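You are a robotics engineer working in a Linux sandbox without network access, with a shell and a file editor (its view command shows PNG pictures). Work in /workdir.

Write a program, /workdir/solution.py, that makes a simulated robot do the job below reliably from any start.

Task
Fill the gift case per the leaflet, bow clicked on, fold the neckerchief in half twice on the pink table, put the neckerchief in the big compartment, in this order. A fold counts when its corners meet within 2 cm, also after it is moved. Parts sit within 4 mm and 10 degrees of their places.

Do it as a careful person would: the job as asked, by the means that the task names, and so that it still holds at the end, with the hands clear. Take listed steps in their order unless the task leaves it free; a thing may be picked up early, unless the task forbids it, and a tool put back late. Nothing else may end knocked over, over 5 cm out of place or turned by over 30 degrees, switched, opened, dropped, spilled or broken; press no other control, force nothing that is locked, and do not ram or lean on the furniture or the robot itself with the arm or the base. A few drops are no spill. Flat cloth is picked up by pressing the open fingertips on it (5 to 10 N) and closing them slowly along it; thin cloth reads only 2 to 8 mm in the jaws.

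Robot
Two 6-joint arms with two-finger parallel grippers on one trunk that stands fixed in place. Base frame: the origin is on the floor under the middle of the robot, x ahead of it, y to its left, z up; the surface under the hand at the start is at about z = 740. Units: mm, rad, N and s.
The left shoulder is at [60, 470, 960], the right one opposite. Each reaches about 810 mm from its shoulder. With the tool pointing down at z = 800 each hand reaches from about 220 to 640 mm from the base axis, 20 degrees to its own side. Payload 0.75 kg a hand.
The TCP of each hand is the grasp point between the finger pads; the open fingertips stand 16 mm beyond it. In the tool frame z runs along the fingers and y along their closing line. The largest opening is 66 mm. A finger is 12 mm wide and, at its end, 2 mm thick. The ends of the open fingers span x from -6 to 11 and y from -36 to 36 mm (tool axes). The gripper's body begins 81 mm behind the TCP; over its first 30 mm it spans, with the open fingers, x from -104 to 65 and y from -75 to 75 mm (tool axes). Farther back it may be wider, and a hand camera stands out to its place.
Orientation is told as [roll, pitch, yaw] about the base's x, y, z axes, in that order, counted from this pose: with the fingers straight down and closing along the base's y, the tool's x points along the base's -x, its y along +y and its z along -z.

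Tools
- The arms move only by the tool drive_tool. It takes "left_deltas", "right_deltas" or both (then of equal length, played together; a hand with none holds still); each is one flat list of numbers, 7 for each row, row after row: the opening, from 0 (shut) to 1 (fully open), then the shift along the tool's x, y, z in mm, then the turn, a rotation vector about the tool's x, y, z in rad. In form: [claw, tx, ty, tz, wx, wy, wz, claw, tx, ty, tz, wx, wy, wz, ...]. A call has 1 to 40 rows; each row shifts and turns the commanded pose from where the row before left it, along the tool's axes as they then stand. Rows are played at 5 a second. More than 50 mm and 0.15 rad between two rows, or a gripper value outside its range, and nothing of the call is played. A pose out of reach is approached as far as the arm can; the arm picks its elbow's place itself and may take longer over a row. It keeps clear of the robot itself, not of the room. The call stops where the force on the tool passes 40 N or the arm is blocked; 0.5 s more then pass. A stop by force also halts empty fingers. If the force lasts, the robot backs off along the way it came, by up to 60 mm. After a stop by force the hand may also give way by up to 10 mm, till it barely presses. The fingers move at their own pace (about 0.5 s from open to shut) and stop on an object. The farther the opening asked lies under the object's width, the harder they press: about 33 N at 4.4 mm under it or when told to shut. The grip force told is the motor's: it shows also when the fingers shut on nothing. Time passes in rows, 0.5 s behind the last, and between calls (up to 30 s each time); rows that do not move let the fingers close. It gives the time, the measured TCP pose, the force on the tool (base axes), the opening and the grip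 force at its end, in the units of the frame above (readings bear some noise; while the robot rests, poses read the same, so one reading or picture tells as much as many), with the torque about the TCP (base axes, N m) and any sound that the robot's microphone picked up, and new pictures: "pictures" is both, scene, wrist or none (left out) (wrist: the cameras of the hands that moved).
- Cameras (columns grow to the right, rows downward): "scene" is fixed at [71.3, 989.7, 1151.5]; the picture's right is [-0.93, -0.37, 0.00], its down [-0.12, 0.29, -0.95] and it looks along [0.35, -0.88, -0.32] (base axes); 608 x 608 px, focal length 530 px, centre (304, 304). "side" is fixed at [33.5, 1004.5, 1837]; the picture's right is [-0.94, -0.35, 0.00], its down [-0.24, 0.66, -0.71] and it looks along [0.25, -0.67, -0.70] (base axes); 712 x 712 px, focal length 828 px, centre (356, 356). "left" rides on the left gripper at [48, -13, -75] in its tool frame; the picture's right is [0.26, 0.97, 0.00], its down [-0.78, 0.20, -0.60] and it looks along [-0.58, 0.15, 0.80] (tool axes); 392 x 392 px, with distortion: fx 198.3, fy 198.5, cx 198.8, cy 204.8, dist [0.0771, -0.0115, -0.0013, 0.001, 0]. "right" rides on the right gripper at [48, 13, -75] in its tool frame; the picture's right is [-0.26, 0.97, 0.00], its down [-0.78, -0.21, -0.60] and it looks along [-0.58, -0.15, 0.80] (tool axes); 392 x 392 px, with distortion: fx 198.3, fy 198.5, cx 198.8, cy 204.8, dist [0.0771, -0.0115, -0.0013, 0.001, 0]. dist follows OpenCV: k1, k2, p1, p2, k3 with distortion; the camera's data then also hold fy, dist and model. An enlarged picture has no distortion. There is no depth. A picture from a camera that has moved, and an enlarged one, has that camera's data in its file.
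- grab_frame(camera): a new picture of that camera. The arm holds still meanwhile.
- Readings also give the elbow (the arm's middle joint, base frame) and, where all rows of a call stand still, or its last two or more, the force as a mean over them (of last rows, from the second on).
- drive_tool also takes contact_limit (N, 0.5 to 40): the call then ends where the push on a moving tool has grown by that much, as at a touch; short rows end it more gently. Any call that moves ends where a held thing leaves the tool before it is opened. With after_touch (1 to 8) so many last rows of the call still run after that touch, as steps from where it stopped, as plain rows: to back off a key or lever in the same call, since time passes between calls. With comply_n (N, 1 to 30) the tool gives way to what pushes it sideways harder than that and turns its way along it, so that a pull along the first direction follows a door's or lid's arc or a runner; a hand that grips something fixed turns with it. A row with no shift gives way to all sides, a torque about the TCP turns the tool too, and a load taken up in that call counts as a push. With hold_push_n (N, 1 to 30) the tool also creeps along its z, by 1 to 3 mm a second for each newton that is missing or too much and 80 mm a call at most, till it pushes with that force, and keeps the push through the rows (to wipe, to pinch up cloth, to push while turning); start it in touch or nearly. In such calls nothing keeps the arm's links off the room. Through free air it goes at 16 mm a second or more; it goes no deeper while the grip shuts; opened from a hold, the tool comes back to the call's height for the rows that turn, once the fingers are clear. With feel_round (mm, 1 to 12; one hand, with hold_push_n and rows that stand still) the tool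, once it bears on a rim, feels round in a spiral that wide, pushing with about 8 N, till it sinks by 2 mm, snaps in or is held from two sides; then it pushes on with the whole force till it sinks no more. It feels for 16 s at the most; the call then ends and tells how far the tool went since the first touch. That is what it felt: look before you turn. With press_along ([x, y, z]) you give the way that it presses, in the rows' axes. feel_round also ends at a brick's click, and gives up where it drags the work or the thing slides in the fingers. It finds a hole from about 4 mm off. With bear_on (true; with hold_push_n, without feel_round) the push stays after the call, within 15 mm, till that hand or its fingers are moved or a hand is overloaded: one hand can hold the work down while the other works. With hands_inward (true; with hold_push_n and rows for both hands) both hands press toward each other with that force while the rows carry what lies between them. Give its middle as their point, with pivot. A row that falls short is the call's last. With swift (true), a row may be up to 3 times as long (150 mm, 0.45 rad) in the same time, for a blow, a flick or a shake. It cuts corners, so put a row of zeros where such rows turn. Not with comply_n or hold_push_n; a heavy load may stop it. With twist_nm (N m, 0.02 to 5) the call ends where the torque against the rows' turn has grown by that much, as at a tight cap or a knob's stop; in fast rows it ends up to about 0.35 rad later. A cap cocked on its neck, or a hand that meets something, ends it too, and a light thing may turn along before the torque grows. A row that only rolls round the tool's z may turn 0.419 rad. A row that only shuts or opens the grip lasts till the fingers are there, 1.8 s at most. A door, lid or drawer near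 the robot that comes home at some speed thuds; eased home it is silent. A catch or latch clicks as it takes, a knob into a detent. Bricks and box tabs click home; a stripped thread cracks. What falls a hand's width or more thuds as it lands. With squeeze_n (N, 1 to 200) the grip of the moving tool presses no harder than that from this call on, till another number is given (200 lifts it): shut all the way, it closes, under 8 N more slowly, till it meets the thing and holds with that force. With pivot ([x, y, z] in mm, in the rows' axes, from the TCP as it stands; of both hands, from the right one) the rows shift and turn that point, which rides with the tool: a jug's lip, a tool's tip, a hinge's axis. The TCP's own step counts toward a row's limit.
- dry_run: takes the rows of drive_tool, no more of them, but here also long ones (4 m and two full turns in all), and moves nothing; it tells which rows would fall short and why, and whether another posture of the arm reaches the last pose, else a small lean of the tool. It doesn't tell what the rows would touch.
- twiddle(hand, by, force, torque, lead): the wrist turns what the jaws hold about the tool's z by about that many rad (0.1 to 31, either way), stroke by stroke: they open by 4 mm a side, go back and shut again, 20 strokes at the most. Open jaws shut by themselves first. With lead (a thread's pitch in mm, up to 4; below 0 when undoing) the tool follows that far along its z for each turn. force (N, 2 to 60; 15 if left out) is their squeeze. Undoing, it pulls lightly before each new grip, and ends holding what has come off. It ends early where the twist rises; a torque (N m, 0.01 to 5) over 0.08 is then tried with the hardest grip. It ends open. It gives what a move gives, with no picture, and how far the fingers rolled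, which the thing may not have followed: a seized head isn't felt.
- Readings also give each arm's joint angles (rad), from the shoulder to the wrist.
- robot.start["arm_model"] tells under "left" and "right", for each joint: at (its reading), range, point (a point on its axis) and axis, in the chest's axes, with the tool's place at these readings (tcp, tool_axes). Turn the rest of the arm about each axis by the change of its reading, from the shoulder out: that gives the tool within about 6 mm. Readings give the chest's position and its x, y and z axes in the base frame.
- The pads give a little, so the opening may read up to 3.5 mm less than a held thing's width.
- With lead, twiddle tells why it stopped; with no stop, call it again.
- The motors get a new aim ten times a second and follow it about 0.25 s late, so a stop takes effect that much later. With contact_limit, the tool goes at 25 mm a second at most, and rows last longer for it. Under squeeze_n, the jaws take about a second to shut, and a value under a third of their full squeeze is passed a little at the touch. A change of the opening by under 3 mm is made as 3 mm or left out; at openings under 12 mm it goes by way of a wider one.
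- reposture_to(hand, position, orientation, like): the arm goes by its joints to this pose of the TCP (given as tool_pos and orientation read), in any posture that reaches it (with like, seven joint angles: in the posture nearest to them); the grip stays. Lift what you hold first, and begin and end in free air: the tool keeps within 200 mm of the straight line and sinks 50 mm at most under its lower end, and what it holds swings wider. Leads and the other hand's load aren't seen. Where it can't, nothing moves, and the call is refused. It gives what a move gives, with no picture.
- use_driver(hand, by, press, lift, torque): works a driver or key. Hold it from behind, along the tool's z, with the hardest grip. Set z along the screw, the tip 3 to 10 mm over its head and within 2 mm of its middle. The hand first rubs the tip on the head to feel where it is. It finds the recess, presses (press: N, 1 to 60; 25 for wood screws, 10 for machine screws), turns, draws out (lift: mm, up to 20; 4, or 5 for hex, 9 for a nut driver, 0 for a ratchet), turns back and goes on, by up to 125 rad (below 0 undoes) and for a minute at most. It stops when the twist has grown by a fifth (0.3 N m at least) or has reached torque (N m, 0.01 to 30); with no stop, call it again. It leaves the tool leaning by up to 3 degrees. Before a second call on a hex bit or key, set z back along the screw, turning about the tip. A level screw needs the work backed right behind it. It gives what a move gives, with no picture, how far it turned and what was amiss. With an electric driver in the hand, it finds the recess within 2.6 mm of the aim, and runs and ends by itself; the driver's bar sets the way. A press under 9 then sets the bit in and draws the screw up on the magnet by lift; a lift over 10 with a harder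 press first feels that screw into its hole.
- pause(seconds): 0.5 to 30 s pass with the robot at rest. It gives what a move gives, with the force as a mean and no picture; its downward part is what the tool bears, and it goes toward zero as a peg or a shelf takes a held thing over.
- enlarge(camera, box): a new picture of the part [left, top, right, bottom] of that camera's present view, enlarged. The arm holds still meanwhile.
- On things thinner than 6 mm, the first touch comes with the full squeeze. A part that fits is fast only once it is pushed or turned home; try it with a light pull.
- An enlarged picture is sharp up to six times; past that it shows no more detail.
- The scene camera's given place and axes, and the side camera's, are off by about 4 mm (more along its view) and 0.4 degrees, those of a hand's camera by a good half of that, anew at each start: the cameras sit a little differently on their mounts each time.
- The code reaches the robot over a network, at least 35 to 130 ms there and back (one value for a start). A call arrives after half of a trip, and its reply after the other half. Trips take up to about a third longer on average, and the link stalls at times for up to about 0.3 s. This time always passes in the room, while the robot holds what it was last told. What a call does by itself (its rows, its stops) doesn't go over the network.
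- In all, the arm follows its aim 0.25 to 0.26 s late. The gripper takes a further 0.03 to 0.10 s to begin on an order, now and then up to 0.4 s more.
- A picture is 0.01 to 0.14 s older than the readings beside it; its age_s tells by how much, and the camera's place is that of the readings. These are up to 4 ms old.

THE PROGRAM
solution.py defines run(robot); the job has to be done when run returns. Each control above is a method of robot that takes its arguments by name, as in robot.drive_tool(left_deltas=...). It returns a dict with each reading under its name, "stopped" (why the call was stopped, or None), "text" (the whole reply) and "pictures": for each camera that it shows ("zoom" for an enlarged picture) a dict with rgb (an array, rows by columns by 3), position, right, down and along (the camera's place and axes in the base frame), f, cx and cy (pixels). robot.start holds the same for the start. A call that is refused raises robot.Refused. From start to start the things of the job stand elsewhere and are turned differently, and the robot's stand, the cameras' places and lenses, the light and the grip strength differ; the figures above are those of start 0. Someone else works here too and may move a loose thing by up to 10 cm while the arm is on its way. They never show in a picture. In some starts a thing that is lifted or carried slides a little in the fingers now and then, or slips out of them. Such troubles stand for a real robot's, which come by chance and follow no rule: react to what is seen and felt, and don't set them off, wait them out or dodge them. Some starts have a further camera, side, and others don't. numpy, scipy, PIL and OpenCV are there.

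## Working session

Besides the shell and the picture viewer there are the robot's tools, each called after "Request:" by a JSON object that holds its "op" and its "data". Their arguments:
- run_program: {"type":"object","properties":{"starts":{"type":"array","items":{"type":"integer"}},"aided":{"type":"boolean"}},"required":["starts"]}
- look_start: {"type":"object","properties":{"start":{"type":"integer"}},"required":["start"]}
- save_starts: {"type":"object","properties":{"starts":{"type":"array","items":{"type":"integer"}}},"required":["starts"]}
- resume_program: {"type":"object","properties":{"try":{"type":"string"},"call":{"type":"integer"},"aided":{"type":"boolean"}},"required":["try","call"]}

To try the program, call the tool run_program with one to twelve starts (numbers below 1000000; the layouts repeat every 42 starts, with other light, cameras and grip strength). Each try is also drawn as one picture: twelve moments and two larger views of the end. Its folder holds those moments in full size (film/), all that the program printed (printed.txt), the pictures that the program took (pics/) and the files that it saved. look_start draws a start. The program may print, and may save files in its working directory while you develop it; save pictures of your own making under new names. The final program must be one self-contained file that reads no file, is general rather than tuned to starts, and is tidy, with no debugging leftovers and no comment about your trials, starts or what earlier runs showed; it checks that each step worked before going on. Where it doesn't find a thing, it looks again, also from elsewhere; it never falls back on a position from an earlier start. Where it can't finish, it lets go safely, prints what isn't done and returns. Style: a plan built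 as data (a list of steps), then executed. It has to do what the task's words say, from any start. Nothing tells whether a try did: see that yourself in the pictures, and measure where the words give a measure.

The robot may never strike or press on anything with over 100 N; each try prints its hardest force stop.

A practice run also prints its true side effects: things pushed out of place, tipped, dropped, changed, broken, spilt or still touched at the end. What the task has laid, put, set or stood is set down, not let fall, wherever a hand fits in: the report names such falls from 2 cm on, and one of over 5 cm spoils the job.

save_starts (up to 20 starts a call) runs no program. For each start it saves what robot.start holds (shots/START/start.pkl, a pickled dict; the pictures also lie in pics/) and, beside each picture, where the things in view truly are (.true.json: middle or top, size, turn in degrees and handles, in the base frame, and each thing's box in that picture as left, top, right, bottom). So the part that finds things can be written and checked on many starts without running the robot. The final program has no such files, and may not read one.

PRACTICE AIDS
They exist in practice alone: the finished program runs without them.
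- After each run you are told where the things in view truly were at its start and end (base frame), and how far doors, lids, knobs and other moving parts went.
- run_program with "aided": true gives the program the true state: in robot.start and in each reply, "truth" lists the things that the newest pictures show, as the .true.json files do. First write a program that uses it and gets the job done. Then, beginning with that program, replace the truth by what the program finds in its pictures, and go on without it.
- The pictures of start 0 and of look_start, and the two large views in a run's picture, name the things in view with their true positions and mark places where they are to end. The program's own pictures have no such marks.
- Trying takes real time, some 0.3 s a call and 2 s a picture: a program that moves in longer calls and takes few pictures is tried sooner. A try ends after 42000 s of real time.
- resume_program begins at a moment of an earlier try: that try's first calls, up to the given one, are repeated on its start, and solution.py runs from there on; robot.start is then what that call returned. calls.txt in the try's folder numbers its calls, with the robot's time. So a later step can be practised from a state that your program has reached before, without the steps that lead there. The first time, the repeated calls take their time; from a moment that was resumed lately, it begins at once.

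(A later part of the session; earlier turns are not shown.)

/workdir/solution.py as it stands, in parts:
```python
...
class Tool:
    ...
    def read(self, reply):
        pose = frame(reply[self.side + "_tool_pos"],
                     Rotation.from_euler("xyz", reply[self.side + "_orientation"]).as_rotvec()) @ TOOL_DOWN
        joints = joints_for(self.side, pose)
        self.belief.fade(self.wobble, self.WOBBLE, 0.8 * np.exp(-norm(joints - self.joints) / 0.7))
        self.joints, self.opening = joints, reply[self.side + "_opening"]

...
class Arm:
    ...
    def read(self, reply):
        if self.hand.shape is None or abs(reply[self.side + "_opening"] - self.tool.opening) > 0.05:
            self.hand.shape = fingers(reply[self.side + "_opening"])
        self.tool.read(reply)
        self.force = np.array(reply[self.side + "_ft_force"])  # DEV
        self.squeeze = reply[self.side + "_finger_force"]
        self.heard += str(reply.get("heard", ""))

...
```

```bash
cd /workdir && cat tools/stat.py; python3 tools/stat.py 116 | cut -c1-220
```

```text
import re,glob,sys,json,numpy as np,itertools
first=int(sys.argv[1]); last=int(sys.argv[2]) if len(sys.argv)>2 else 999
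rows=[]
for d in sorted(glob.glob('runs/*')):
    n=int(d[5:8])
    if n<first or n>last: continue
    try: t=open(d+'/out.txt').read(); s=open(d+'/solution.py').read()
    except: continue
    if 'RESTORED' in t: continue
    m=re.findall(r'PLAN\[14\]\[2\]\[0\].landing = \((-?\d+), (-?\d+)',s) or re.findall(r'Fold\(2, \d+, \{[^}]*\}, \((-?\d+), (-?\d+)',s)
    if not m: continue
    r={'d':d[5:],'land':np.array(m[-1],int)}
    for tag,a,b in re.findall(r'\d+ (\S+) gap \d+ (?:xy \d+ )?(\[\[\S+\]\]) (\[\S+\])',t):
        a=np.array(json.loads(a))
        if len(a)==3: r.setdefault(re.sub(r'[\d_.]','',tag).replace('STROKE','END'),(a,np.array(json.loads(b))))
    if 'REL' in r and abs(r['REL'][0]).max()<60: rows.append(r)
def gap(a,k=3,side=False):
    c=np.r_[a,[[0,0,0]]][:,:k]
    return max(np.linalg.norm(c[i]-c[j]) for i,j in ([(0,1),(1,2),(2,3),(3,0)] if side else itertools.combinations(range(4),2)))
print(len(rows),[(r['d'][:3],*r['land'].tolist()) for r in rows[::6]])
for tag in ('REL','END','INCASE'):
    R=[r for r in rows if tag in r and (tag=='REL' or 'END' not in r or r['END'][1][0]-r['REL'][1][0]<20)]
    if not R: continue
    A=lambda x,y:np.array([r[tag][0]+np.outer([0,1,1],[*((x,y)-r['land']),0]) for r in R])
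    best=min((np.mean([gap(a)**4 for a in A(x,y)]),x,y) for x in range(-45,0) for y in range(-20,5))
    a=A(*best[1:])
    print(tag,len(R),'best landing',best[1:],'mean',a.mean(0).round().tolist(),'sd',a.std(0).round().tolist())
    print('  3D',sorted(int(round(gap(b))) for b in a)); print('  >20: 3D %d xy %d side3D %d'%(sum(gap(b)>20 for b in a),sum(gap(b,2)>20 for b in a),sum(gap(b,3,True)>20 for b in a)))
for r in rows:
    sh=np.outer([0,1,1],[*((-29,-10)-r['land']),0])
    if any(gap(r[t][0]+sh)>18.5 for t in ('END','INCASE') if t in r):
        t=open('runs/'+r['d']+'/out.txt').read()
        print(r['d'],r['land'],re.findall(r'(?:REL1|END1) gap \d+ (?:xy \d+ )?(\S+)',t)[-1:],*[k+str(r[k][0].tolist()).replace(' ','') for k in ('LAND','REL','END','INCASE') if k in r])
22 [('116', -26, -9), ('125', -28, -8), ('128', -28, -8), ('137', -28, -8)]
REL 22 best landing (-23, -6) mean [[-1.0, 7.0, 4.0], [4.0, 2.0, 7.0], [-5.0, -1.0, 11.0]] sd [[3.0, 14.0, 4.0], [5.0, 6.0, 4.0], [6.0, 4.0, 4.0]]
  3D [10, 11, 11, 12, 12, 12, 13, 13, 14, 14, 14, 14, 15, 18, 18, 18, 19, 20, 20, 21, 43, 54]
  >20: 3D 4 xy 2 side3D 3
END 22 best landing (-28, -1) mean [[-1.0, 7.0, 2.0], [0.0, 8.0, 3.0], [-6.0, 6.0, 6.0]] sd [[4.0, 15.0, 2.0], [5.0, 6.0, 2.0], [7.0, 4.0, 3.0]]
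  3D [8, 10, 10, 11, 12, 13, 13, 13, 14, 14, 15, 15, 16, 16, 17, 17, 17, 18, 18, 21, 47, 51]
  >20: 3D 3 xy 3 side3D 3
INCASE 22 best landing (-33, -2) mean [[-0.0, 4.0, 2.0], [-2.0, 5.0, 2.0], [-4.0, 4.0, 6.0]] sd [[3.0, 15.0, 2.0], [5.0, 6.0, 2.0], [7.0, 4.0, 3.0]]
  3D [7, 9, 9, 10, 11, 12, 12, 13, 13, 13, 15, 15, 16, 16, 17, 17, 18, 18, 18, 21, 43, 51]
  >20: 3D 3 xy 3 side3D 3
116_start1 [-26  -9] ['[[-10,-10,17],[0,4,4]]'] LAND[[-2,12,17],[-12,1,21],[-17,0,17]] REL[[2,14,12],[1,-1,8],[-10,0,11]] END[[3,17,5],[1,-2,2],[-2,1,7]] INCASE[[4,14,4],[3,-3,1],[3,0,6]]
116_start18 [-26  -9] ['[[-6,-3,3],[3,7,0]]'] LAND[[3,7,3],[-10,2,28],[-14,-3,26]] REL[[4,7,3],[9,2,7],[3,-4,13]] END[[3,7,3],[10,2,3],[15,4,2]] INCASE[[2,6,1],[15,2,4],[24,5,3]]
125_start97 [-28  -8] ['[[-49,-4,1],[-23,3,5]]'] LAND[[-8,51,1],[-22,5,14],[-39,2,2]] REL[[-8,53,1],[-6,9,5],[-29,3,3]] END[[-10,50,1],[-6,10,4],[-23,2,4]] INCASE[[-2,51,1],[-8,10,3],[-9,6,12]]
128_start106 [-28  -8] ['[[0,-4,8],[0,5,2]]'] LAND[[1,-1,6],[-8,-4,23],[-15,-7,25]] REL[[-1,-1,6],[-2,-3,12],[-9,-7,13]] END[[2,6,4],[3,1,7],[-9,-7,8]] INCASE[[1,3,4],[1,-3,8],[-8,-9,9]]
128_start110 [-28  -8] ['[[-48,-1,12],[3,7,6]]'] LAND[[-4,38,14],[-12,1,22],[-22,-2,20]] REL[[-5,41,13],[-7,-3,11],[-18,-3,19]] END[[-3,46,7],[-8,-5,0],[-14,-6,6]] INCASE[[-2,42,11],[-5,-5,0],[-3,2,1]]
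137_start105 [-28  -8] ['[[-8,-5,1],[-6,6,6]]'] LAND[[3,10,0],[-9,5,15],[-14,-1,21]] REL[[3,11,0],[-5,-1,0],[-11,-4,12]] END[[3,12,0],[-2,-2,0],[-9,-2,8]] INCASE[[2,9,0],[0,-4,0],[-6,-8,7]]
```

```bash
cd /workdir && sh tools/f.sh && cat > tools/unused.py <<'E'
import ast,re,collections
s=open('solution.py').read(); t=ast.parse(s)
use=collections.Counter()
for n in ast.walk(t):
    if isinstance(n,ast.Name) and isinstance(n.ctx,ast.Load): use[n.id]+=1
    if isinstance(n,ast.Attribute) and isinstance(n.ctx,ast.Load): use[n.attr]+=1
for n in ast.walk(t):
    if isinstance(n,(ast.FunctionDef,ast.ClassDef)) and not use[n.name] and not n.name.startswith('__'): print('def',n.name)
    if isinstance(n,ast.Name) and isinstance(n.ctx,ast.Store) and not use[n.id] and n.id!='_': print('var',n.id,n.lineno)
    if isinstance(n,ast.Attribute) and isinstance(n.ctx,ast.Store) and not use[n.attr]: print('attr',n.attr,n.lineno)
    if isinstance(n,(ast.Import,ast.ImportFrom)):
        for a in n.names:
            if not use[a.asname or a.name]: print('import',a.name)
    if isinstance(n,ast.FunctionDef):
        names={m.id for m in ast.walk(n) if isinstance(m,ast.Name) and isinstance(m.ctx,ast.Load)}
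        for a in n.args.args:
            if a.arg not in names and a.arg!='self': print('arg',n.name,a.arg)
        for m in ast.walk(n):
            if isinstance(m,ast.Name) and isinstance(m.ctx,ast.Store) and m.id not in names and m.id!='_': print('local',n.name,m.id)
import builtins
defined={n.id for n in ast.walk(t) if isinstance(n,ast.Name) and isinstance(n.ctx,ast.Store)}|{n.name for n in ast.walk(t) if isinstance(n,(ast.FunctionDef,ast.ClassDef,ast.ExceptHandler))}|{a.arg for a in ast.walk(t) if isinstance(a,ast.arg)}|{a.asname or a.name for a in ast.walk(t) if isinstance(a,ast.alias)}|set(dir(builtins))
print('undefined',{n.id for n in ast.walk(t) if isinstance(n,ast.Name)}-defined, 'longest', max(map(len,s.split('\n'))))
E
python3 tools/unused.py; sed -n 1,40p solution.py; cat src/s6_world.py src/s8_parts.py
```

```text
  2171  12889 106780 solution.py
undefined set() longest 126
"""Fill the gift case, fold the neckerchief twice and lay it in the big compartment.

All things are known by shape and colour only.  Their places, and the errors of the arms and
cameras, are estimated together from outlines in the pictures.  Units: mm, rad, N.
"""
import contextlib
import copy
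import functools
import itertools

import cv2
import numpy as np
from numpy.linalg import inv, norm
from scipy.spatial import ConvexHull
from scipy.spatial.transform import Rotation

# ---------------------------------------------------------------------------------------------
# Geometry and kinematics
# ---------------------------------------------------------------------------------------------

TABLE_Z = 740.0
UP = np.array([0.0, 0.0, 1.0])
TOOL_DOWN = np.diag([-1.0, 1.0, -1.0, 1.0])
FINGERTIP = np.array([4.5, 0.0, 16.0])
FULL_OPENING = 66.0

SHOULDERS = {"left": np.array([60.0, 470.0, 960.0]), "right": np.array([60.0, -470.0, 960.0])}
LINKS = np.array([[0, 0, 0], [0, 0, 0], [59.5, 0, 300], [0, 0, 0], [0, 0, 300], [0, 0, 199.75]])
AXES = np.eye(3)[[2, 1, 1, 2, 1, 2]]
JOINT_MIN = np.array([-3.05, -1.81, 0.45, -3.05, 0.15, -3.05])
JOINT_MAX = np.array([3.05, 1.22, 2.9, 3.05, 2.19, 3.05])


class Trouble(Exception):
    """A step did not work out."""


class Slipped(Trouble):
    """A move ended early, since something gave way between the fingers."""



# ---------------------------------------------------------------------------------------------
# The workplace as the robot knows it
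# ---------------------------------------------------------------------------------------------

def surface_points(shape, spacing):
    """Points along all edges of a shape."""
    starts, ends = shape.points[shape.edges[:, 0]], shape.points[shape.edges[:, 1]]
    points = np.vstack([np.linspace(a, b, int(norm(b - a) / spacing) + 2) for a, b in zip(starts, ends)])
    return points[np.unique((points / (spacing / 2)).round(), axis=0, return_index=True)[1]]


ARM_POINTS = {link: surface_points(ARM_SHAPES[link], 18) for link in (3, 5)}
FINGER_POINTS = surface_points(fingers(20), 9)


def hand_at(tip, yaw, lean=0.0, towards=None):
    """A tool pose by its fingertips' place; with lean they point out along the heading towards."""
    towards = yaw if towards is None else towards
    return frame(tip, (0, 0, towards)) @ frame(turn=(0, -lean, 0)) @ yawed(yaw - towards) @ TOOL_DOWN @ frame(-FINGERTIP)


class World:
    def __init__(self, robot):
        self.robot, self.belief, self.dice = robot, Belief(), np.random.default_rng(0)
        self.arms = {side: Arm(robot, self.belief, side) for side in SHOULDERS}
        self.cameras, self.balances, self.first_views = {}, {}, {}
        self.case, self.cloth, self.racks, self.parts, self.things = None, None, [], [], []
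        for name, picture in robot.start["pictures"].items():
            self.add_camera(name, picture)
        self.fixed_cameras = [name for name in self.cameras if name not in self.arms]

    def add_camera(self, name, picture):
        axes = Rotation.from_matrix(np.array([picture[key] for key in ("right", "down", "along")]).T)
        pose = frame(picture["position"], axes.as_rotvec())
        if name in self.arms:
            tool = self.arms[name].tool
            camera = Node(self.belief, tool, inv(tool.pose()) @ pose, (2.5, 2, 3.5, 0.004, 0.004, 0.004), name=name)
        else:
            camera = Node(self.belief, None, pose, (6, 6, 6, 0.006, 0.006, 0.006), name=name)
        view = View(picture, camera)
        pixels = view.project(block(np.arange(230, 700, 10), np.arange(-450, 450, 10), [TABLE_Z]))
        colours = sample(view.rgb, pixels[view.shows(pixels)][None])[0]
        pink = (abs(tint(colours) - COLOURS["table"][0]) < (0.13, 0.18, 0.6)).all(1)
        self.cameras[name] = camera
        self.balances[name] = TABLE_RGB / np.median(colours[pink], 0) if pink.sum() > 50 else np.ones(3)
        self.first_views[name] = View(picture, camera, self.balances[name], self.arm_shapes())

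    def other(self, arm):
        return next(other for other in self.arms.values() if other is not arm)

    def add(self, name, shape):
        return Node(self.belief, None, np.eye(4), np.zeros(6), shape, name)

    def forget(self, node):
        self.things = [thing for thing in self.things if thing is not node]

    def scene(self, without=None):
        """The things on the table and the furniture, as (shape, pose)."""
        return [(TABLE, np.eye(4)), (STAND, np.eye(4))] + [(node.shape, node.pose()) for node in self.things
                                                           if node is not without]

    def arm_shapes(self):
        return [entry for arm in self.arms.values() for entry in arm.shapes()]

    def develop(self, name, picture):
        """A view in which the known things have their usual brightness."""
        view = View(picture, self.cameras[name], self.balances[name], self.arm_shapes())
        pixels = view.grid(24)
        colours, tints = cast(view, self.scene() + view.arms, pixels)[3], sample(view.tints, pixels[None])[0]
        excess = [0.0] * 10
        for colour, weight in (("table", 4), ("cream", 2), ("rack", 1), ("wood", 1), ("purple", 1)):
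            misses = tints[colours == colour] - COLOURS[colour][0]
            excess += list(misses[norm(misses[:, :2], axis=1) < 0.12, 2]) * weight
        return View(picture, view.camera, self.balances[name] * np.exp(-1.1 * np.median(excess)), view.arms)

    def picture(self, name, points=None):
        """A new view from a camera, enlarged round the given points; None if it can't show them."""
        camera, whole = self.cameras[name], self.first_views[name]
        if points is None:
            return self.develop(name, self.robot.grab_frame(camera=name)["pictures"][name])
        pixels = whole.project(apply(whole.pose @ inv(camera.pose()), points))
        if not whole.shows(pixels).any():
            return None
        pixels = np.clip(pixels, 0, whole.size)
        width = int(np.clip(np.ptp(pixels, axis=0).max() * 1.1 + 16, whole.size[0] / 6, whole.size.min()))
        corner = np.clip((pixels.min(0) + pixels.max(0) - width) / 2, 0, whole.size - width).astype(int)
        reply = self.robot.enlarge(camera=name, box=[*corner.tolist(), *(corner + width).tolist()])
        return self.develop(name, reply["pictures"]["zoom"])

    def pictures(self, arm, points=None):
        views = [self.picture(name, points) for name in self.fixed_cameras + [arm.side]]
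        return [view for view in views if view]

    def fit(self, views, node, need=0.5):
        return fit(views, node, self.scene(node), self.dice, need)

    def choose(self, node, views, guesses, enough=np.inf):
        """Keeps the best confirmed of the guesses (bonus, pose or None for the present one, spread)."""
        before = best = (UNSEEN + 0.08, self.belief.mean, self.belief.cov, node.parent, node.anchor)
        for bonus, pose, spread in guesses:
            self.belief.mean, self.belief.cov = before[1].copy(), before[2].copy()
            node.parent, node.anchor = before[3:]
            if pose is None:
                node.loosen(spread)
            else:
                node.put(None, pose, spread)
            share = self.fit(views, node, 0)
            note("candidate", node.name, node.pose()[:3, 3], bonus, share)  # DEV
            if share > UNSEEN and bonus + share > best[0]:
                best = (bonus + share, self.belief.mean, self.belief.cov, node.parent, node.anchor)
            if best[0] > enough:
                break
        _, self.belief.mean, self.belief.cov, node.parent, node.anchor = best
        return best is not before

    def identify(self, node, views, candidates, spread):
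        """Puts the node at one of the candidates (score, pose), if the views confirm it."""
        least = max([0.04] + [0.5 * score for score, _ in candidates])
        guesses = [(0.5 * score - 0.05, pose, spread) for score, pose in candidates if score > least]
        found = self.choose(node, views, guesses)
        if found and node not in self.things:
            self.things.append(node)
        return found

    def track(self, node, views, spread, scales=(1, 4, 4, 12)):
        """Measures a node again that has likely moved by the spread, but maybe by much more."""
        return self.choose(node, views, [(-0.03 * np.log(scale), None, np.multiply(spread, scale))
                                         for scale in scales], 0.7)


# ---------------------------------------------------------------------------------------------
# The parts and how they are found
# ---------------------------------------------------------------------------------------------

QUARTER = np.pi / 2


def spins(count, span=2 * np.pi):
    return np.arange(count) * span / count


class Kind:
    """A sort of part.  It is held across its y axis, with the fingertips at the grip.

    A plate that lies flat is first taken by its edges: (width, turn of the hand, places along its x).
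    A printed part bears writing so far over its middle, and none as far the other way.
    """

    def __init__(self, name, shape, colour, symmetry, width, grip, squeeze,
                 rocking=0.002, edges=None, writing=0, fall=QUARTER):
        self.name, self.shape, self.colour, self.symmetry = name, shape, colour, symmetry
        self.width, self.grip, self.squeeze, self.edges, self.writing = width, grip, squeeze, edges, writing
        self.slip = np.array([1, 0.05 + 5 * rocking, 1, rocking, 0.025 + rocking, rocking])
        self.standing, self.lying = (raised(turn, -apply(turn, shape.points)[:, 2].min())
                                     for turn in (np.eye(4), frame(turn=(fall, 0, 0))))

    def lies_flat(self, pose):
        return bool(self.edges) and abs(pose[2, 1]) > 0.85

    def width_in(self, held):
        """How wide the part is between the fingers, given its pose in the hand."""
        return self.edges[0] if self.lies_flat(held) else self.width


LONG = Kind("long divider", LONG_DIVIDER, "ply", 2, 5, (22, 0, 2), 30, edges=(38, 0, (65, -65, 75, -75, 85, -85)))
SHORT = Kind("short divider", SHORT_DIVIDER, "ply", 2, 4, (0, 0, 2), 30, edges=(53, QUARTER, (0,)))
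GREETING = Kind("greeting card", CARD, "card", 2, 2, (0, 0, 3), 30, edges=(50, QUARTER, (0,)), writing=13)
SOAP = Kind("soap box", Shape([(centred(38, 38, 78), "green")]), "green", 4, 38, (0, 0, 15), 12, writing=-22.5)
INCENSE = Kind("incense box", Shape([(centred(38, 38, 78), "blue")]), "blue", 4, 38, (0, 0, 15), 12, writing=-22.5)
ROSE = Kind("rose water bottle", bottle("rose", "gold"), "rose", 24, 24.8, (0, 0, 25), 25)
AMBER = Kind("amber oil bottle", bottle("amber", "black"), "amber", 24, 24.8, (0, 0, 25), 25)
RIBBON = Kind("red bow", BOW, "red", 8, 38, (0, 0, -5), 25, rocking=0.04, fall=0.84)


# Fingertip places (ahead of the case, aside from it, height) and turns of the hand.
LOOKOUTS = ((-50, 40, 930, -0.2), (-120, -10, 865, -1.5), (40, 210, 980, -1.6), (50, 420, 990, -1.5),
            (-130, 250, 920, -1.0), (-60, 260, 980, 0.4))


def look_round(world, arm):
    """Views of this arm's half of the table; the case and the fingers in them calibrate the arm."""
    sign, case, views = np.sign(SHOULDERS[arm.side][1]), world.case.pose(), []
    make_way(world, arm)
    arm.grip = FULL_OPENING
    for x, y, z, yaw in LOOKOUTS:
        travel(world, arm, within_reach(arm, hand_at((case[0, 3] + x, case[1, 3] + sign * y, z), sign * yaw)))
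        view = world.picture(arm.side)
        world.track(world.case, [view], np.zeros(6))
        world.fit([view], arm.hand)
        views.append(view.keep())
    return views


def find_case(world):
    views = [world.first_views[name] for name in world.fixed_cameras + list(world.arms)]
    world.case = world.add("gift case", CASE)
    facing_leaflet = np.radians(np.arange(-80, 81, 10))
    for _ in range(2):
        candidates = TableMap(views).find(CASE, ["cream", "wood"], np.eye(4), facing_leaflet, 2)
        if world.identify(world.case, views[:-2], candidates * 3, on_table(20, 0.12)):
            return
        for arm in world.arms.values():
            park(world, arm)
        views = [world.picture(name) for name in world.fixed_cameras + list(world.arms)]
    raise Trouble("the gift case is not to be seen")


def free_slots(world, part):
    """The rack slots that the part can stand in, as (rack, pose in it)."""
    row = (-54, -18, 18, 54)
    shape, offsets = {LONG: (LONG_RACK, [0]), SHORT: (SHORT_RACK, row), GREETING: (SHORT_RACK, row)}.get(part.kind, (0, ()))
    taken = [other.pose() for other in world.parts if other is not part and other in world.things]
    slots = [(rack, frame((0, y, FLOOR - part.shape.low[2]))) for rack in world.racks if rack.shape is shape for y in offsets]
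    return [(rack, pose) for rack, pose in slots if all(norm((rack.pose() @ pose - other)[:3, 3]) > 15 for other in taken)]


def colour_share(world, views, part, pose):
    """How much of the part's colour shows where it would be seen at that pose."""
    seen = []
    for view in views:
        outline = Outline(view, part.shape, pose, world.scene(part) + view.arms, 60)
        if len(outline):
            inside = outline.pixels - 1.8 * outline.normals
            seen += list(view.chance(inside[None], part.kind.colour, "table")[0])
    return np.sum(seen) / (len(seen) + 10)


def loose_candidates(table, kind, level):
    """Where a part of that kind may stand or lie at that level, as (score, pose)."""
    yaws = spins(36 // kind.symmetry, 2 * np.pi / kind.symmetry)
    standing = table.find(kind.shape, [kind.colour], kind.standing, yaws, 4, level)
    if kind.symmetry in (4, 8):
        standing += [(score, pose @ yawed(np.pi / kind.symmetry)) for score, pose in standing[:1]]
    lying = table.find(kind.shape, [kind.colour], kind.lying, spins(36), 6, level)
    return standing + [(0.8 * score, pose) for score, pose in lying]


def find_part(world, part, table, levels=frozenset(LEVELS.values())):
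    """Searches the racks' slots, the whole table top and what lies at the given levels over it."""
    kind = part.kind
    taken = [other.pose()[:3, 3] for other in world.parts if other is not part and other in world.things]
    racked = [rack.pose() @ pose for rack, pose in free_slots(world, part)]
    racked = [(colour_share(world, table.views, part, pose) - 0.2, pose) for pose in racked]
    if racked and world.identify(part, table.views, [max(racked, key=lambda entry: entry[0])], on_table(1, 0.01)):
        return True
    loose = [(score, pose) for level in (0, *levels) for score, pose in loose_candidates(table, kind, level)
             if all(norm(pose[:2, 3] - place[:2]) > 20 for place in taken)
             and any(distance(arm, pose) < 780 for arm in world.arms.values())]
    return world.identify(part, table.views, loose, on_table(5, 0.3 if kind.symmetry == 4 else 0.12))


def read_writing(part, view):
    """Tells the top of a fallen part from its bottom."""
    pose, writing = part.pose(), part.kind.writing
    if writing and abs(pose[2, 1]) > 0.85:
        strip = block(np.arange(-10, 10, 0.5), [part.shape.high[1] * pose[2, 1]], np.arange(-2, 2, 0.5))
        right, wrong = (sample(view.rgb, view.project(apply(pose, strip + height * UP))[None])[..., 1].std()
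                        for height in (writing, -writing))
        note("WRITING", right, wrong)  # DEV
        if wrong > 1.5 * right:
            part.put(None, pose @ frame(turn=(0, np.pi, 0)), on_table(2, 0.05))
            raise Trouble("it lies the other way round")


def survey(world):
    world.racks, world.parts, world.things = [], [], []
    find_case(world)
    views = [world.first_views[name] for name in world.fixed_cameras]
    for side in ("right", "left"):
        views += look_round(world, world.arms[side])
    views[:len(world.fixed_cameras)] = [world.picture(name) for name in world.fixed_cameras]
    take_stock(world, views)


def search_for_parts(world):
    """Looks round again for the parts that have gone missing."""
    for side in ("left", "right"):
        missing = [part for part in world.parts if part not in world.things]
        if missing:
            views = look_round(world, world.arms[side]) + [world.picture(name) for name in world.fixed_cameras]
            table = TableMap(views, world.scene()[2:])
            for part in missing:
                find_part(world, part, table)


def take_stock(world, views):
    table = TableMap(views, world.scene()[2:])
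    for name, shape, colour, yaws, spread in (("leaflet", LEAFLET, "paper", np.radians(np.arange(-40, 41, 4)), 15),
                                              ("long rack", LONG_RACK, "rack", spins(18, np.pi), 6),
                                              ("short rack", SHORT_RACK, "rack", spins(18, np.pi), 6),
                                              ("neckerchief", CLOTH, "purple", spins(15, QUARTER), 8)):
        node = world.add(name, shape)
        if shape is CLOTH:
            world.cloth, node.layers = node, 1
        candidates = table.find(LEAFLET_FOOT if shape is LEAFLET else shape, [colour], np.eye(4), yaws)
        if not world.identify(node, views, candidates, on_table(spread, 0.08)):
            note("MISSING", name)  # DEV
            continue
        if colour == "rack":
            world.racks.append(node)
        table = TableMap(views, world.scene()[2:])
        node.loosen(on_table(0.5, 0.003))
    for kind in (SOAP, INCENSE, ROSE, AMBER, RIBBON, SHORT, SHORT, SHORT, GREETING, LONG):
        part = world.add(kind.name, kind.shape)
        part.kind, part.place = kind, None
        world.parts.append(part)
        find_part(world, part, table, levels=())
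    compare(world)  # DEV
```

```bash
cd /workdir && cp solution.py tmp/final_138.py && rm -rf tmp/src_138 && cp -r src tmp/src_138
```

```text
(no output)
```

Request:
{"op": "run_program", "data": {"starts": [32,33,34,35,36,37]}}

```text
start 32: the program ran to its end; ended at 1113 s after 690 calls; force stops 0; side effects: none; picture: runs/138_start32/film.png
truly, at the start (base frame, mm): long divider middle [643.0, 131.0, 759.0], turned 108.0 degrees; short divider middle [285.0, 333.0, 765.0], turned -90.0 degrees; short divider middle [285.0, 297.0, 765.0], turned -90.0 degrees; short divider middle [285.0, 261.0, 765.0], turned -90.0 degrees; greeting card middle [285.0, 369.0, 767.0], turned 0.0 degrees; soap box middle [519.0, 273.0, 779.0], turned 8.0 degrees; rose water bottle middle [411.0, 374.0, 785.0], turned -22.0 degrees; amber oil bottle middle [581.0, 468.0, 785.0], turned 169.0 degrees; incense box middle [331.0, 431.0, 779.0], turned -164.0 degrees; red bow middle [568.0, 397.0, 752.0], turned -85.0 degrees; neckerchief middle [418.0, -342.0, 740.0], its own corners [[285.0, -142.0, 740.0], [218.0, -475.0, 740.0], [551.0, -542.0, 740.0], [618.0, -209.0, 740.0]], 100% lying open; pink table top [580.0, -70.0, 740.0], turned -90.0 degrees; big compartment top [447.0, 45.0, 746.0], turned -90.0 degrees; gift case middle [415.0, 45.0, 765.0], turned -90.0 degrees
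truly, at the end (base frame, mm): long divider middle [316.0, 69.0, 765.0], turned 90.0 degrees; short divider middle [286.0, 19.0, 765.0], turned -90.0 degrees; short divider middle [287.0, 68.0, 765.0], turned -90.0 degrees; short divider middle [287.0, 119.0, 765.0], turned -90.0 degrees; greeting card middle [534.0, 7.0, 799.0], turned 90.0 degrees; soap box middle [287.0, 144.0, 785.0], turned -90.0 degrees; rose water bottle middle [287.0, 93.0, 791.0], turned -82.0 degrees; amber oil bottle middle [287.0, 43.0, 791.0], turned 108.0 degrees; incense box middle [286.0, -7.0, 785.0], turned 90.0 degrees; red bow middle [533.0, 68.0, 788.0], turned -135.0 degrees; neckerchief middle [425.0, 57.0, 751.0], its own corners [[445.0, 96.0, 746.0], [393.0, -32.0, 764.0], [369.0, -31.0, 760.0], [442.0, 101.0, 746.0]], 19% lying open; pink table top [580.0, -70.0, 740.0], turned -90.0 degrees; big compartment top [426.0, 68.0, 746.0], turned -90.0 degrees
second fold: the arm was stopped
second fold: the arm was stopped
second fold: the arm was stopped
second fold: the arm was stopped
second fold: the arm was stopped
All done.

start 33: the program ran to its end; ended at 473 s after 372 calls; force stops 0; side effects: none; picture: runs/138_start33/film.png
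truly, at the start (base frame, mm): long divider middle [415.0, 102.0, 765.0], turned 0.0 degrees; short divider middle [285.0, 233.0, 765.0], turned -90.0 degrees; short divider middle [285.0, 197.0, 765.0], turned -90.0 degrees; short divider middle [285.0, 161.0, 765.0], turned -90.0 degrees; greeting card middle [285.0, 269.0, 767.0], turned 0.0 degrees; soap box middle [569.0, 161.0, 779.0], turned -180.0 degrees; rose water bottle middle [471.0, 224.0, 785.0], turned -135.0 degrees; amber oil bottle middle [628.0, 270.0, 785.0], turned -143.0 degrees; incense box middle [526.0, 416.0, 779.0], turned 60.0 degrees; red bow middle [425.0, 370.0, 752.0], turned -28.0 degrees; neckerchief middle [441.0, -384.0, 740.0], its own corners [[298.0, -190.0, 740.0], [247.0, -527.0, 740.0], [584.0, -578.0, 740.0], [635.0, -241.0, 740.0]], 100% lying open; pink table top [580.0, -170.0, 740.0], turned -90.0 degrees; big compartment top [447.0, -55.0, 746.0], turned -90.0 degrees; gift case middle [415.0, -55.0, 765.0], turned -90.0 degrees
truly, at the end (base frame, mm): long divider middle [320.0, -37.0, 765.0], turned 90.0 degrees; short divider middle [291.0, -87.0, 765.0], turned 90.0 degrees; short divider middle [291.0, -37.0, 765.0], turned -90.0 degrees; short divider middle [290.0, 13.0, 765.0], turned -89.0 degrees; greeting card middle [285.0, 269.0, 767.0], turned 0.0 degrees; soap box middle [291.0, 38.0, 785.0], turned 91.0 degrees; rose water bottle middle [291.0, -13.0, 791.0], turned 180.0 degrees; amber oil bottle middle [291.0, -59.0, 791.0], turned 169.0 degrees; incense box middle [292.0, -113.0, 785.0], turned 1.0 degrees; red bow middle [425.0, 370.0, 752.0], turned -28.0 degrees; neckerchief middle [441.0, -384.0, 740.0], its own corners [[298.0, -190.0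, 740.0], [247.0, -527.0, 740.0], [584.0, -578.0, 740.0], [635.0, -241.0, 740.0]], 100% lying open; pink table top [580.0, -170.0, 740.0], turned -90.0 degrees; big compartment top [430.0, -36.0, 746.0], turned -90.0 degrees
greeting card: no way to grasp it
greeting card: no way to grasp it
greeting card: no way to grasp it
greeting card: no way to grasp it
greeting card: no way to grasp it
greeting card: no way to grasp it
Not done: greeting card, bow, first fold, swing the neckerchief round, second fold, neckerchief into the big compartment, neckerchief clear of the walls

start 34: the program ran to its end; ended at 519 s after 385 calls; force stops 0; side effects: none; picture: runs/138_start34/film.png
truly, at the start (base frame, mm): long divider middle [503.0, 431.0, 759.0], turned -96.0 degrees; short divider middle [335.0, 333.0, 765.0], turned -90.0 degrees; short divider middle [335.0, 297.0, 765.0], turned -90.0 degrees; short divider middle [335.0, 261.0, 765.0], turned -90.0 degrees; greeting card middle [335.0, 369.0, 767.0], turned 0.0 degrees; soap box middle [599.0, 326.0, 779.0], turned -4.0 degrees; rose water bottle middle [636.0, 226.0, 785.0], turned 96.0 degrees; amber oil bottle middle [483.0, 262.0, 785.0], turned 165.0 degrees; incense box middle [699.0, 349.0, 779.0], turned -83.0 degrees; red bow middle [335.0, 411.0, 752.0], turned 92.0 degrees; neckerchief middle [424.0, -261.0, 740.0], its own corners [[255.0, -90.0, 740.0], [253.0, -430.0, 740.0], [593.0, -432.0, 740.0], [595.0, -92.0, 740.0]], 100% lying open; pink table top [630.0, -70.0, 740.0], turned -90.0 degrees; big compartment top [497.0, 45.0, 746.0], turned -90.0 degrees; gift case middle [465.0, 45.0, 765.0], turned -90.0 degrees
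truly, at the end (base frame, mm): long divider middle [365.0, 69.0, 765.0], turned 90.0 degrees; short divider middle [335.0, 18.0, 765.0], turned -90.0 degrees; short divider middle [335.0, 69.0, 765.0], turned -90.0 degrees; short divider middle [336.0, 119.0, 765.0], turned -90.0 degrees; greeting card middle [335.0, 369.0, 767.0], turned 0.0 degrees; soap box middle [335.0, 145.0, 785.0], turned -90.0 degrees; rose water bottle middle [337.0, 93.0, 791.0], turned 52.0 degrees; amber oil bottle middle [336.0, 44.0, 791.0], turned 121.0 degrees; incense box middle [335.0, -6.0, 785.0], turned 180.0 degrees; red bow middle [335.0, 411.0, 752.0], turned 92.0 degrees; neckerchief middle [424.0, -261.0, 740.0], its own corners [[255.0, -90.0, 740.0], [253.0, -430.0, 740.0], [593.0, -432.0, 740.0], [595.0, -92.0, 740.0]], 100% lying open; pink table top [630.0, -70.0, 740.0], turned -90.0 degrees; big compartment top [475.0, 68.0, 746.0], turned -90.0 degrees
greeting card: no way to grasp it
greeting card: no way to grasp it
greeting card: no way to grasp it
greeting card: no way to grasp it
greeting card: no way to grasp it
greeting card: no way to grasp it
Not done: greeting card, bow, first fold, swing the neckerchief round, second fold, neckerchief into the big compartment, neckerchief clear of the walls

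start 35: the program ran to its end; ended at 860 s after 569 calls; force stops 0; side effects: none; picture: runs/138_start35/film.png
truly, at the start (base frame, mm): long divider middle [415.0, 202.0, 765.0], turned 0.0 degrees; short divider middle [285.0, 333.0, 765.0], turned -90.0 degrees; short divider middle [285.0, 297.0, 765.0], turned -90.0 degrees; short divider middle [285.0, 261.0, 765.0], turned -90.0 degrees; greeting card middle [285.0, 369.0, 767.0], turned 0.0 degrees; soap box middle [616.0, 88.0, 779.0], turned 129.0 degrees; rose water bottle middle [582.0, 495.0, 785.0], turned 110.0 degrees; amber oil bottle middle [565.0, 291.0, 785.0], turned 89.0 degrees; incense box middle [530.0, 380.0, 779.0], turned -36.0 degrees; red bow middle [468.0, 444.0, 752.0], turned 173.0 degrees; neckerchief middle [443.0, -321.0, 740.0], its own corners [[227.0, -215.0, 740.0], [337.0, -537.0, 740.0], [659.0, -427.0, 740.0], [549.0, -105.0, 740.0]], 100% lying open; pink table top [580.0, -70.0, 740.0], turned -90.0 degrees; big compartment top [447.0, 45.0, 746.0], turned -90.0 degrees; gift case middle [415.0, 45.0, 765.0], turned -90.0 degrees
truly, at the end (base frame, mm): long divider middle [318.0, 66.0, 765.0], turned -89.0 degrees; short divider middle [288.0, 16.0, 765.0], turned -90.0 degrees; short divider middle [288.0, 66.0, 765.0], turned -90.0 degrees; short divider middle [287.0, 116.0, 765.0], turned -90.0 degrees; greeting card middle [535.0, 10.0, 799.0], turned 91.0 degrees; soap box middle [288.0, 141.0, 785.0], turned -90.0 degrees; rose water bottle middle [288.0, 91.0, 791.0], turned 33.0 degrees; amber oil bottle middle [288.0, 41.0, 791.0], turned 31.0 degrees; incense box middle [290.0, -10.0, 785.0], turned -90.0 degrees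; red bow middle [535.0, 69.0, 788.0], turned 136.0 degrees; neckerchief middle [421.0, 58.0, 750.0], its own corners [[359.0, -10.0, 746.0], [370.0, -17.0, 754.0], [370.0, -26.0, 761.0], [368.0, -12.0, 746.0]], 20% lying open; pink table top [580.0, -70.0, 740.0], turned -90.0 degrees; big compartment top [428.0, 68.0, 746.0], turned -89.0 degrees
All done.

start 36: the program ran to its end; ended at 823 s after 577 calls; force stops 0; side effects: none; picture: runs/138_start36/film.png
truly, at the start (base frame, mm): long divider middle [415.0, 202.0, 765.0], turned 0.0 degrees; short divider middle [285.0, 333.0, 765.0], turned -90.0 degrees; short divider middle [285.0, 297.0, 765.0], turned -90.0 degrees; short divider middle [285.0, 261.0, 765.0], turned -90.0 degrees; greeting card middle [285.0, 369.0, 767.0], turned 0.0 degrees; soap box middle [586.0, 218.0, 779.0], turned -42.0 degrees; rose water bottle middle [364.0, 311.0, 785.0], turned 69.0 degrees; amber oil bottle middle [278.0, 431.0, 785.0], turned 112.0 degrees; incense box middle [495.0, 254.0, 779.0], turned 121.0 degrees; red bow middle [436.0, 349.0, 752.0], turned -63.0 degrees; neckerchief middle [485.0, -300.0, 740.0], its own corners [[311.0, -134.0, 740.0], [319.0, -474.0, 740.0], [659.0, -466.0, 740.0], [651.0, -126.0, 740.0]], 100% lying open; pink table top [580.0, -70.0, 740.0], turned -90.0 degrees; big compartment top [447.0, 45.0, 746.0], turned -90.0 degrees; gift case middle [415.0, 45.0, 765.0], turned -90.0 degrees
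truly, at the end (base frame, mm): long divider middle [316.0, 65.0, 765.0], turned -90.0 degrees; short divider middle [287.0, 15.0, 765.0], turned -90.0 degrees; short divider middle [287.0, 65.0, 765.0], turned -90.0 degrees; short divider middle [287.0, 115.0, 765.0], turned -90.0 degrees; soap box middle [287.0, 139.0, 785.0], turned -90.0 degrees; rose water bottle middle [285.0, 91.0, 791.0], turned 27.0 degrees; amber oil bottle middle [287.0, 40.0, 791.0], turned 47.0 degrees; incense box middle [288.0, -11.0, 785.0], turned 90.0 degrees; red bow middle [533.0, 65.0, 788.0], turned -90.0 degrees; neckerchief middle [422.0, 62.0, 750.0], its own corners [[348.0, 2.0, 754.0], [360.0, 2.0, 750.0], [358.0, -12.0, 748.0], [353.0, -3.0, 746.0]], 22% lying open; big compartment top [426.0, 65.0, 746.0], turned -90.0 degrees
All done.

start 37: the program ran to its end; ended at 852 s after 597 calls; force stops 0; side effects: none; picture: runs/138_start37/film.png
truly, at the start (base frame, mm): long divider middle [415.0, 202.0, 765.0], turned 0.0 degrees; short divider middle [285.0, 333.0, 765.0], turned -90.0 degrees; short divider middle [285.0, 297.0, 765.0], turned -90.0 degrees; short divider middle [285.0, 261.0, 765.0], turned -90.0 degrees; greeting card middle [285.0, 369.0, 767.0], turned 0.0 degrees; soap box middle [460.0, 510.0, 779.0], turned -99.0 degrees; rose water bottle middle [429.0, 405.0, 785.0], turned -13.0 degrees; amber oil bottle middle [566.0, 320.0, 785.0], turned 81.0 degrees; incense box middle [529.0, 470.0, 779.0], turned 152.0 degrees; red bow middle [402.0, 310.0, 752.0], turned 124.0 degrees; neckerchief middle [421.0, -325.0, 740.0], its own corners [[235.0, -173.0, 740.0], [269.0, -511.0, 740.0], [607.0, -477.0, 740.0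], [573.0, -139.0, 740.0]], 100% lying open; pink table top [580.0, -70.0, 740.0], turned -90.0 degrees; big compartment top [447.0, 45.0, 746.0], turned -90.0 degrees; gift case middle [415.0, 45.0, 765.0], turned -90.0 degrees
truly, at the end (base frame, mm): long divider middle [321.0, 59.0, 765.0], turned -90.0 degrees; short divider middle [292.0, 9.0, 765.0], turned -89.0 degrees; short divider middle [291.0, 59.0, 765.0], turned -89.0 degrees; short divider middle [291.0, 109.0, 765.0], turned -89.0 degrees; greeting card middle [538.0, 0.0, 799.0], turned 91.0 degrees; soap box middle [291.0, 133.0, 785.0], turned -179.0 degrees; rose water bottle middle [291.0, 83.0, 791.0], turned -70.0 degrees; amber oil bottle middle [292.0, 34.0, 791.0], turned 27.0 degrees; incense box middle [291.0, -17.0, 785.0], turned 90.0 degrees; red bow middle [538.0, 61.0, 788.0], turned 91.0 degrees; neckerchief middle [429.0, 60.0, 749.0], its own corners [[377.0, -13.0, 746.0], [378.0, -20.0, 753.0], [372.0, -18.0, 755.0], [380.0, -14.0, 746.0]], 20% lying open; pink table top [580.0, -70.0, 740.0], turned -90.0 degrees; big compartment top [431.0, 60.0, 746.0], turned -90.0 degrees
incense box: it does not sit right
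All done.
```

```bash
cd /workdir; tail -n 20 runs/138_*/printed.txt; ls runs/138_start32 runs/138_start32/film
```

```text
==> runs/138_start32/printed.txt <==
second fold: the arm was stopped
second fold: the arm was stopped
second fold: the arm was stopped
second fold: the arm was stopped
second fold: the arm was stopped
All done.

==> runs/138_start33/printed.txt <==
greeting card: no way to grasp it
greeting card: no way to grasp it
greeting card: no way to grasp it
greeting card: no way to grasp it
greeting card: no way to grasp it
greeting card: no way to grasp it
Not done: greeting card, bow, first fold, swing the neckerchief round, second fold, neckerchief into the big compartment, neckerchief clear of the walls

==> runs/138_start34/printed.txt <==
greeting card: no way to grasp it
greeting card: no way to grasp it
greeting card: no way to grasp it
greeting card: no way to grasp it
greeting card: no way to grasp it
greeting card: no way to grasp it
Not done: greeting card, bow, first fold, swing the neckerchief round, second fold, neckerchief into the big compartment, neckerchief clear of the walls

==> runs/138_start35/printed.txt <==
All done.

==> runs/138_start36/printed.txt <==
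All done.

==> runs/138_start37/printed.txt <==
incense box: it does not sit right
All done.
runs/138_start32:
calls.txt
film
film.png
pics
printed.txt
solution.py

runs/138_start32/film:
00_0s.png
01_48s.png
02_97s.png
03_152s.png
04_203s.png
05_290s.png
06_371s.png
07_529s.png
08_629s.png
09_777s.png
10_910s.png
11_1113s.png
```

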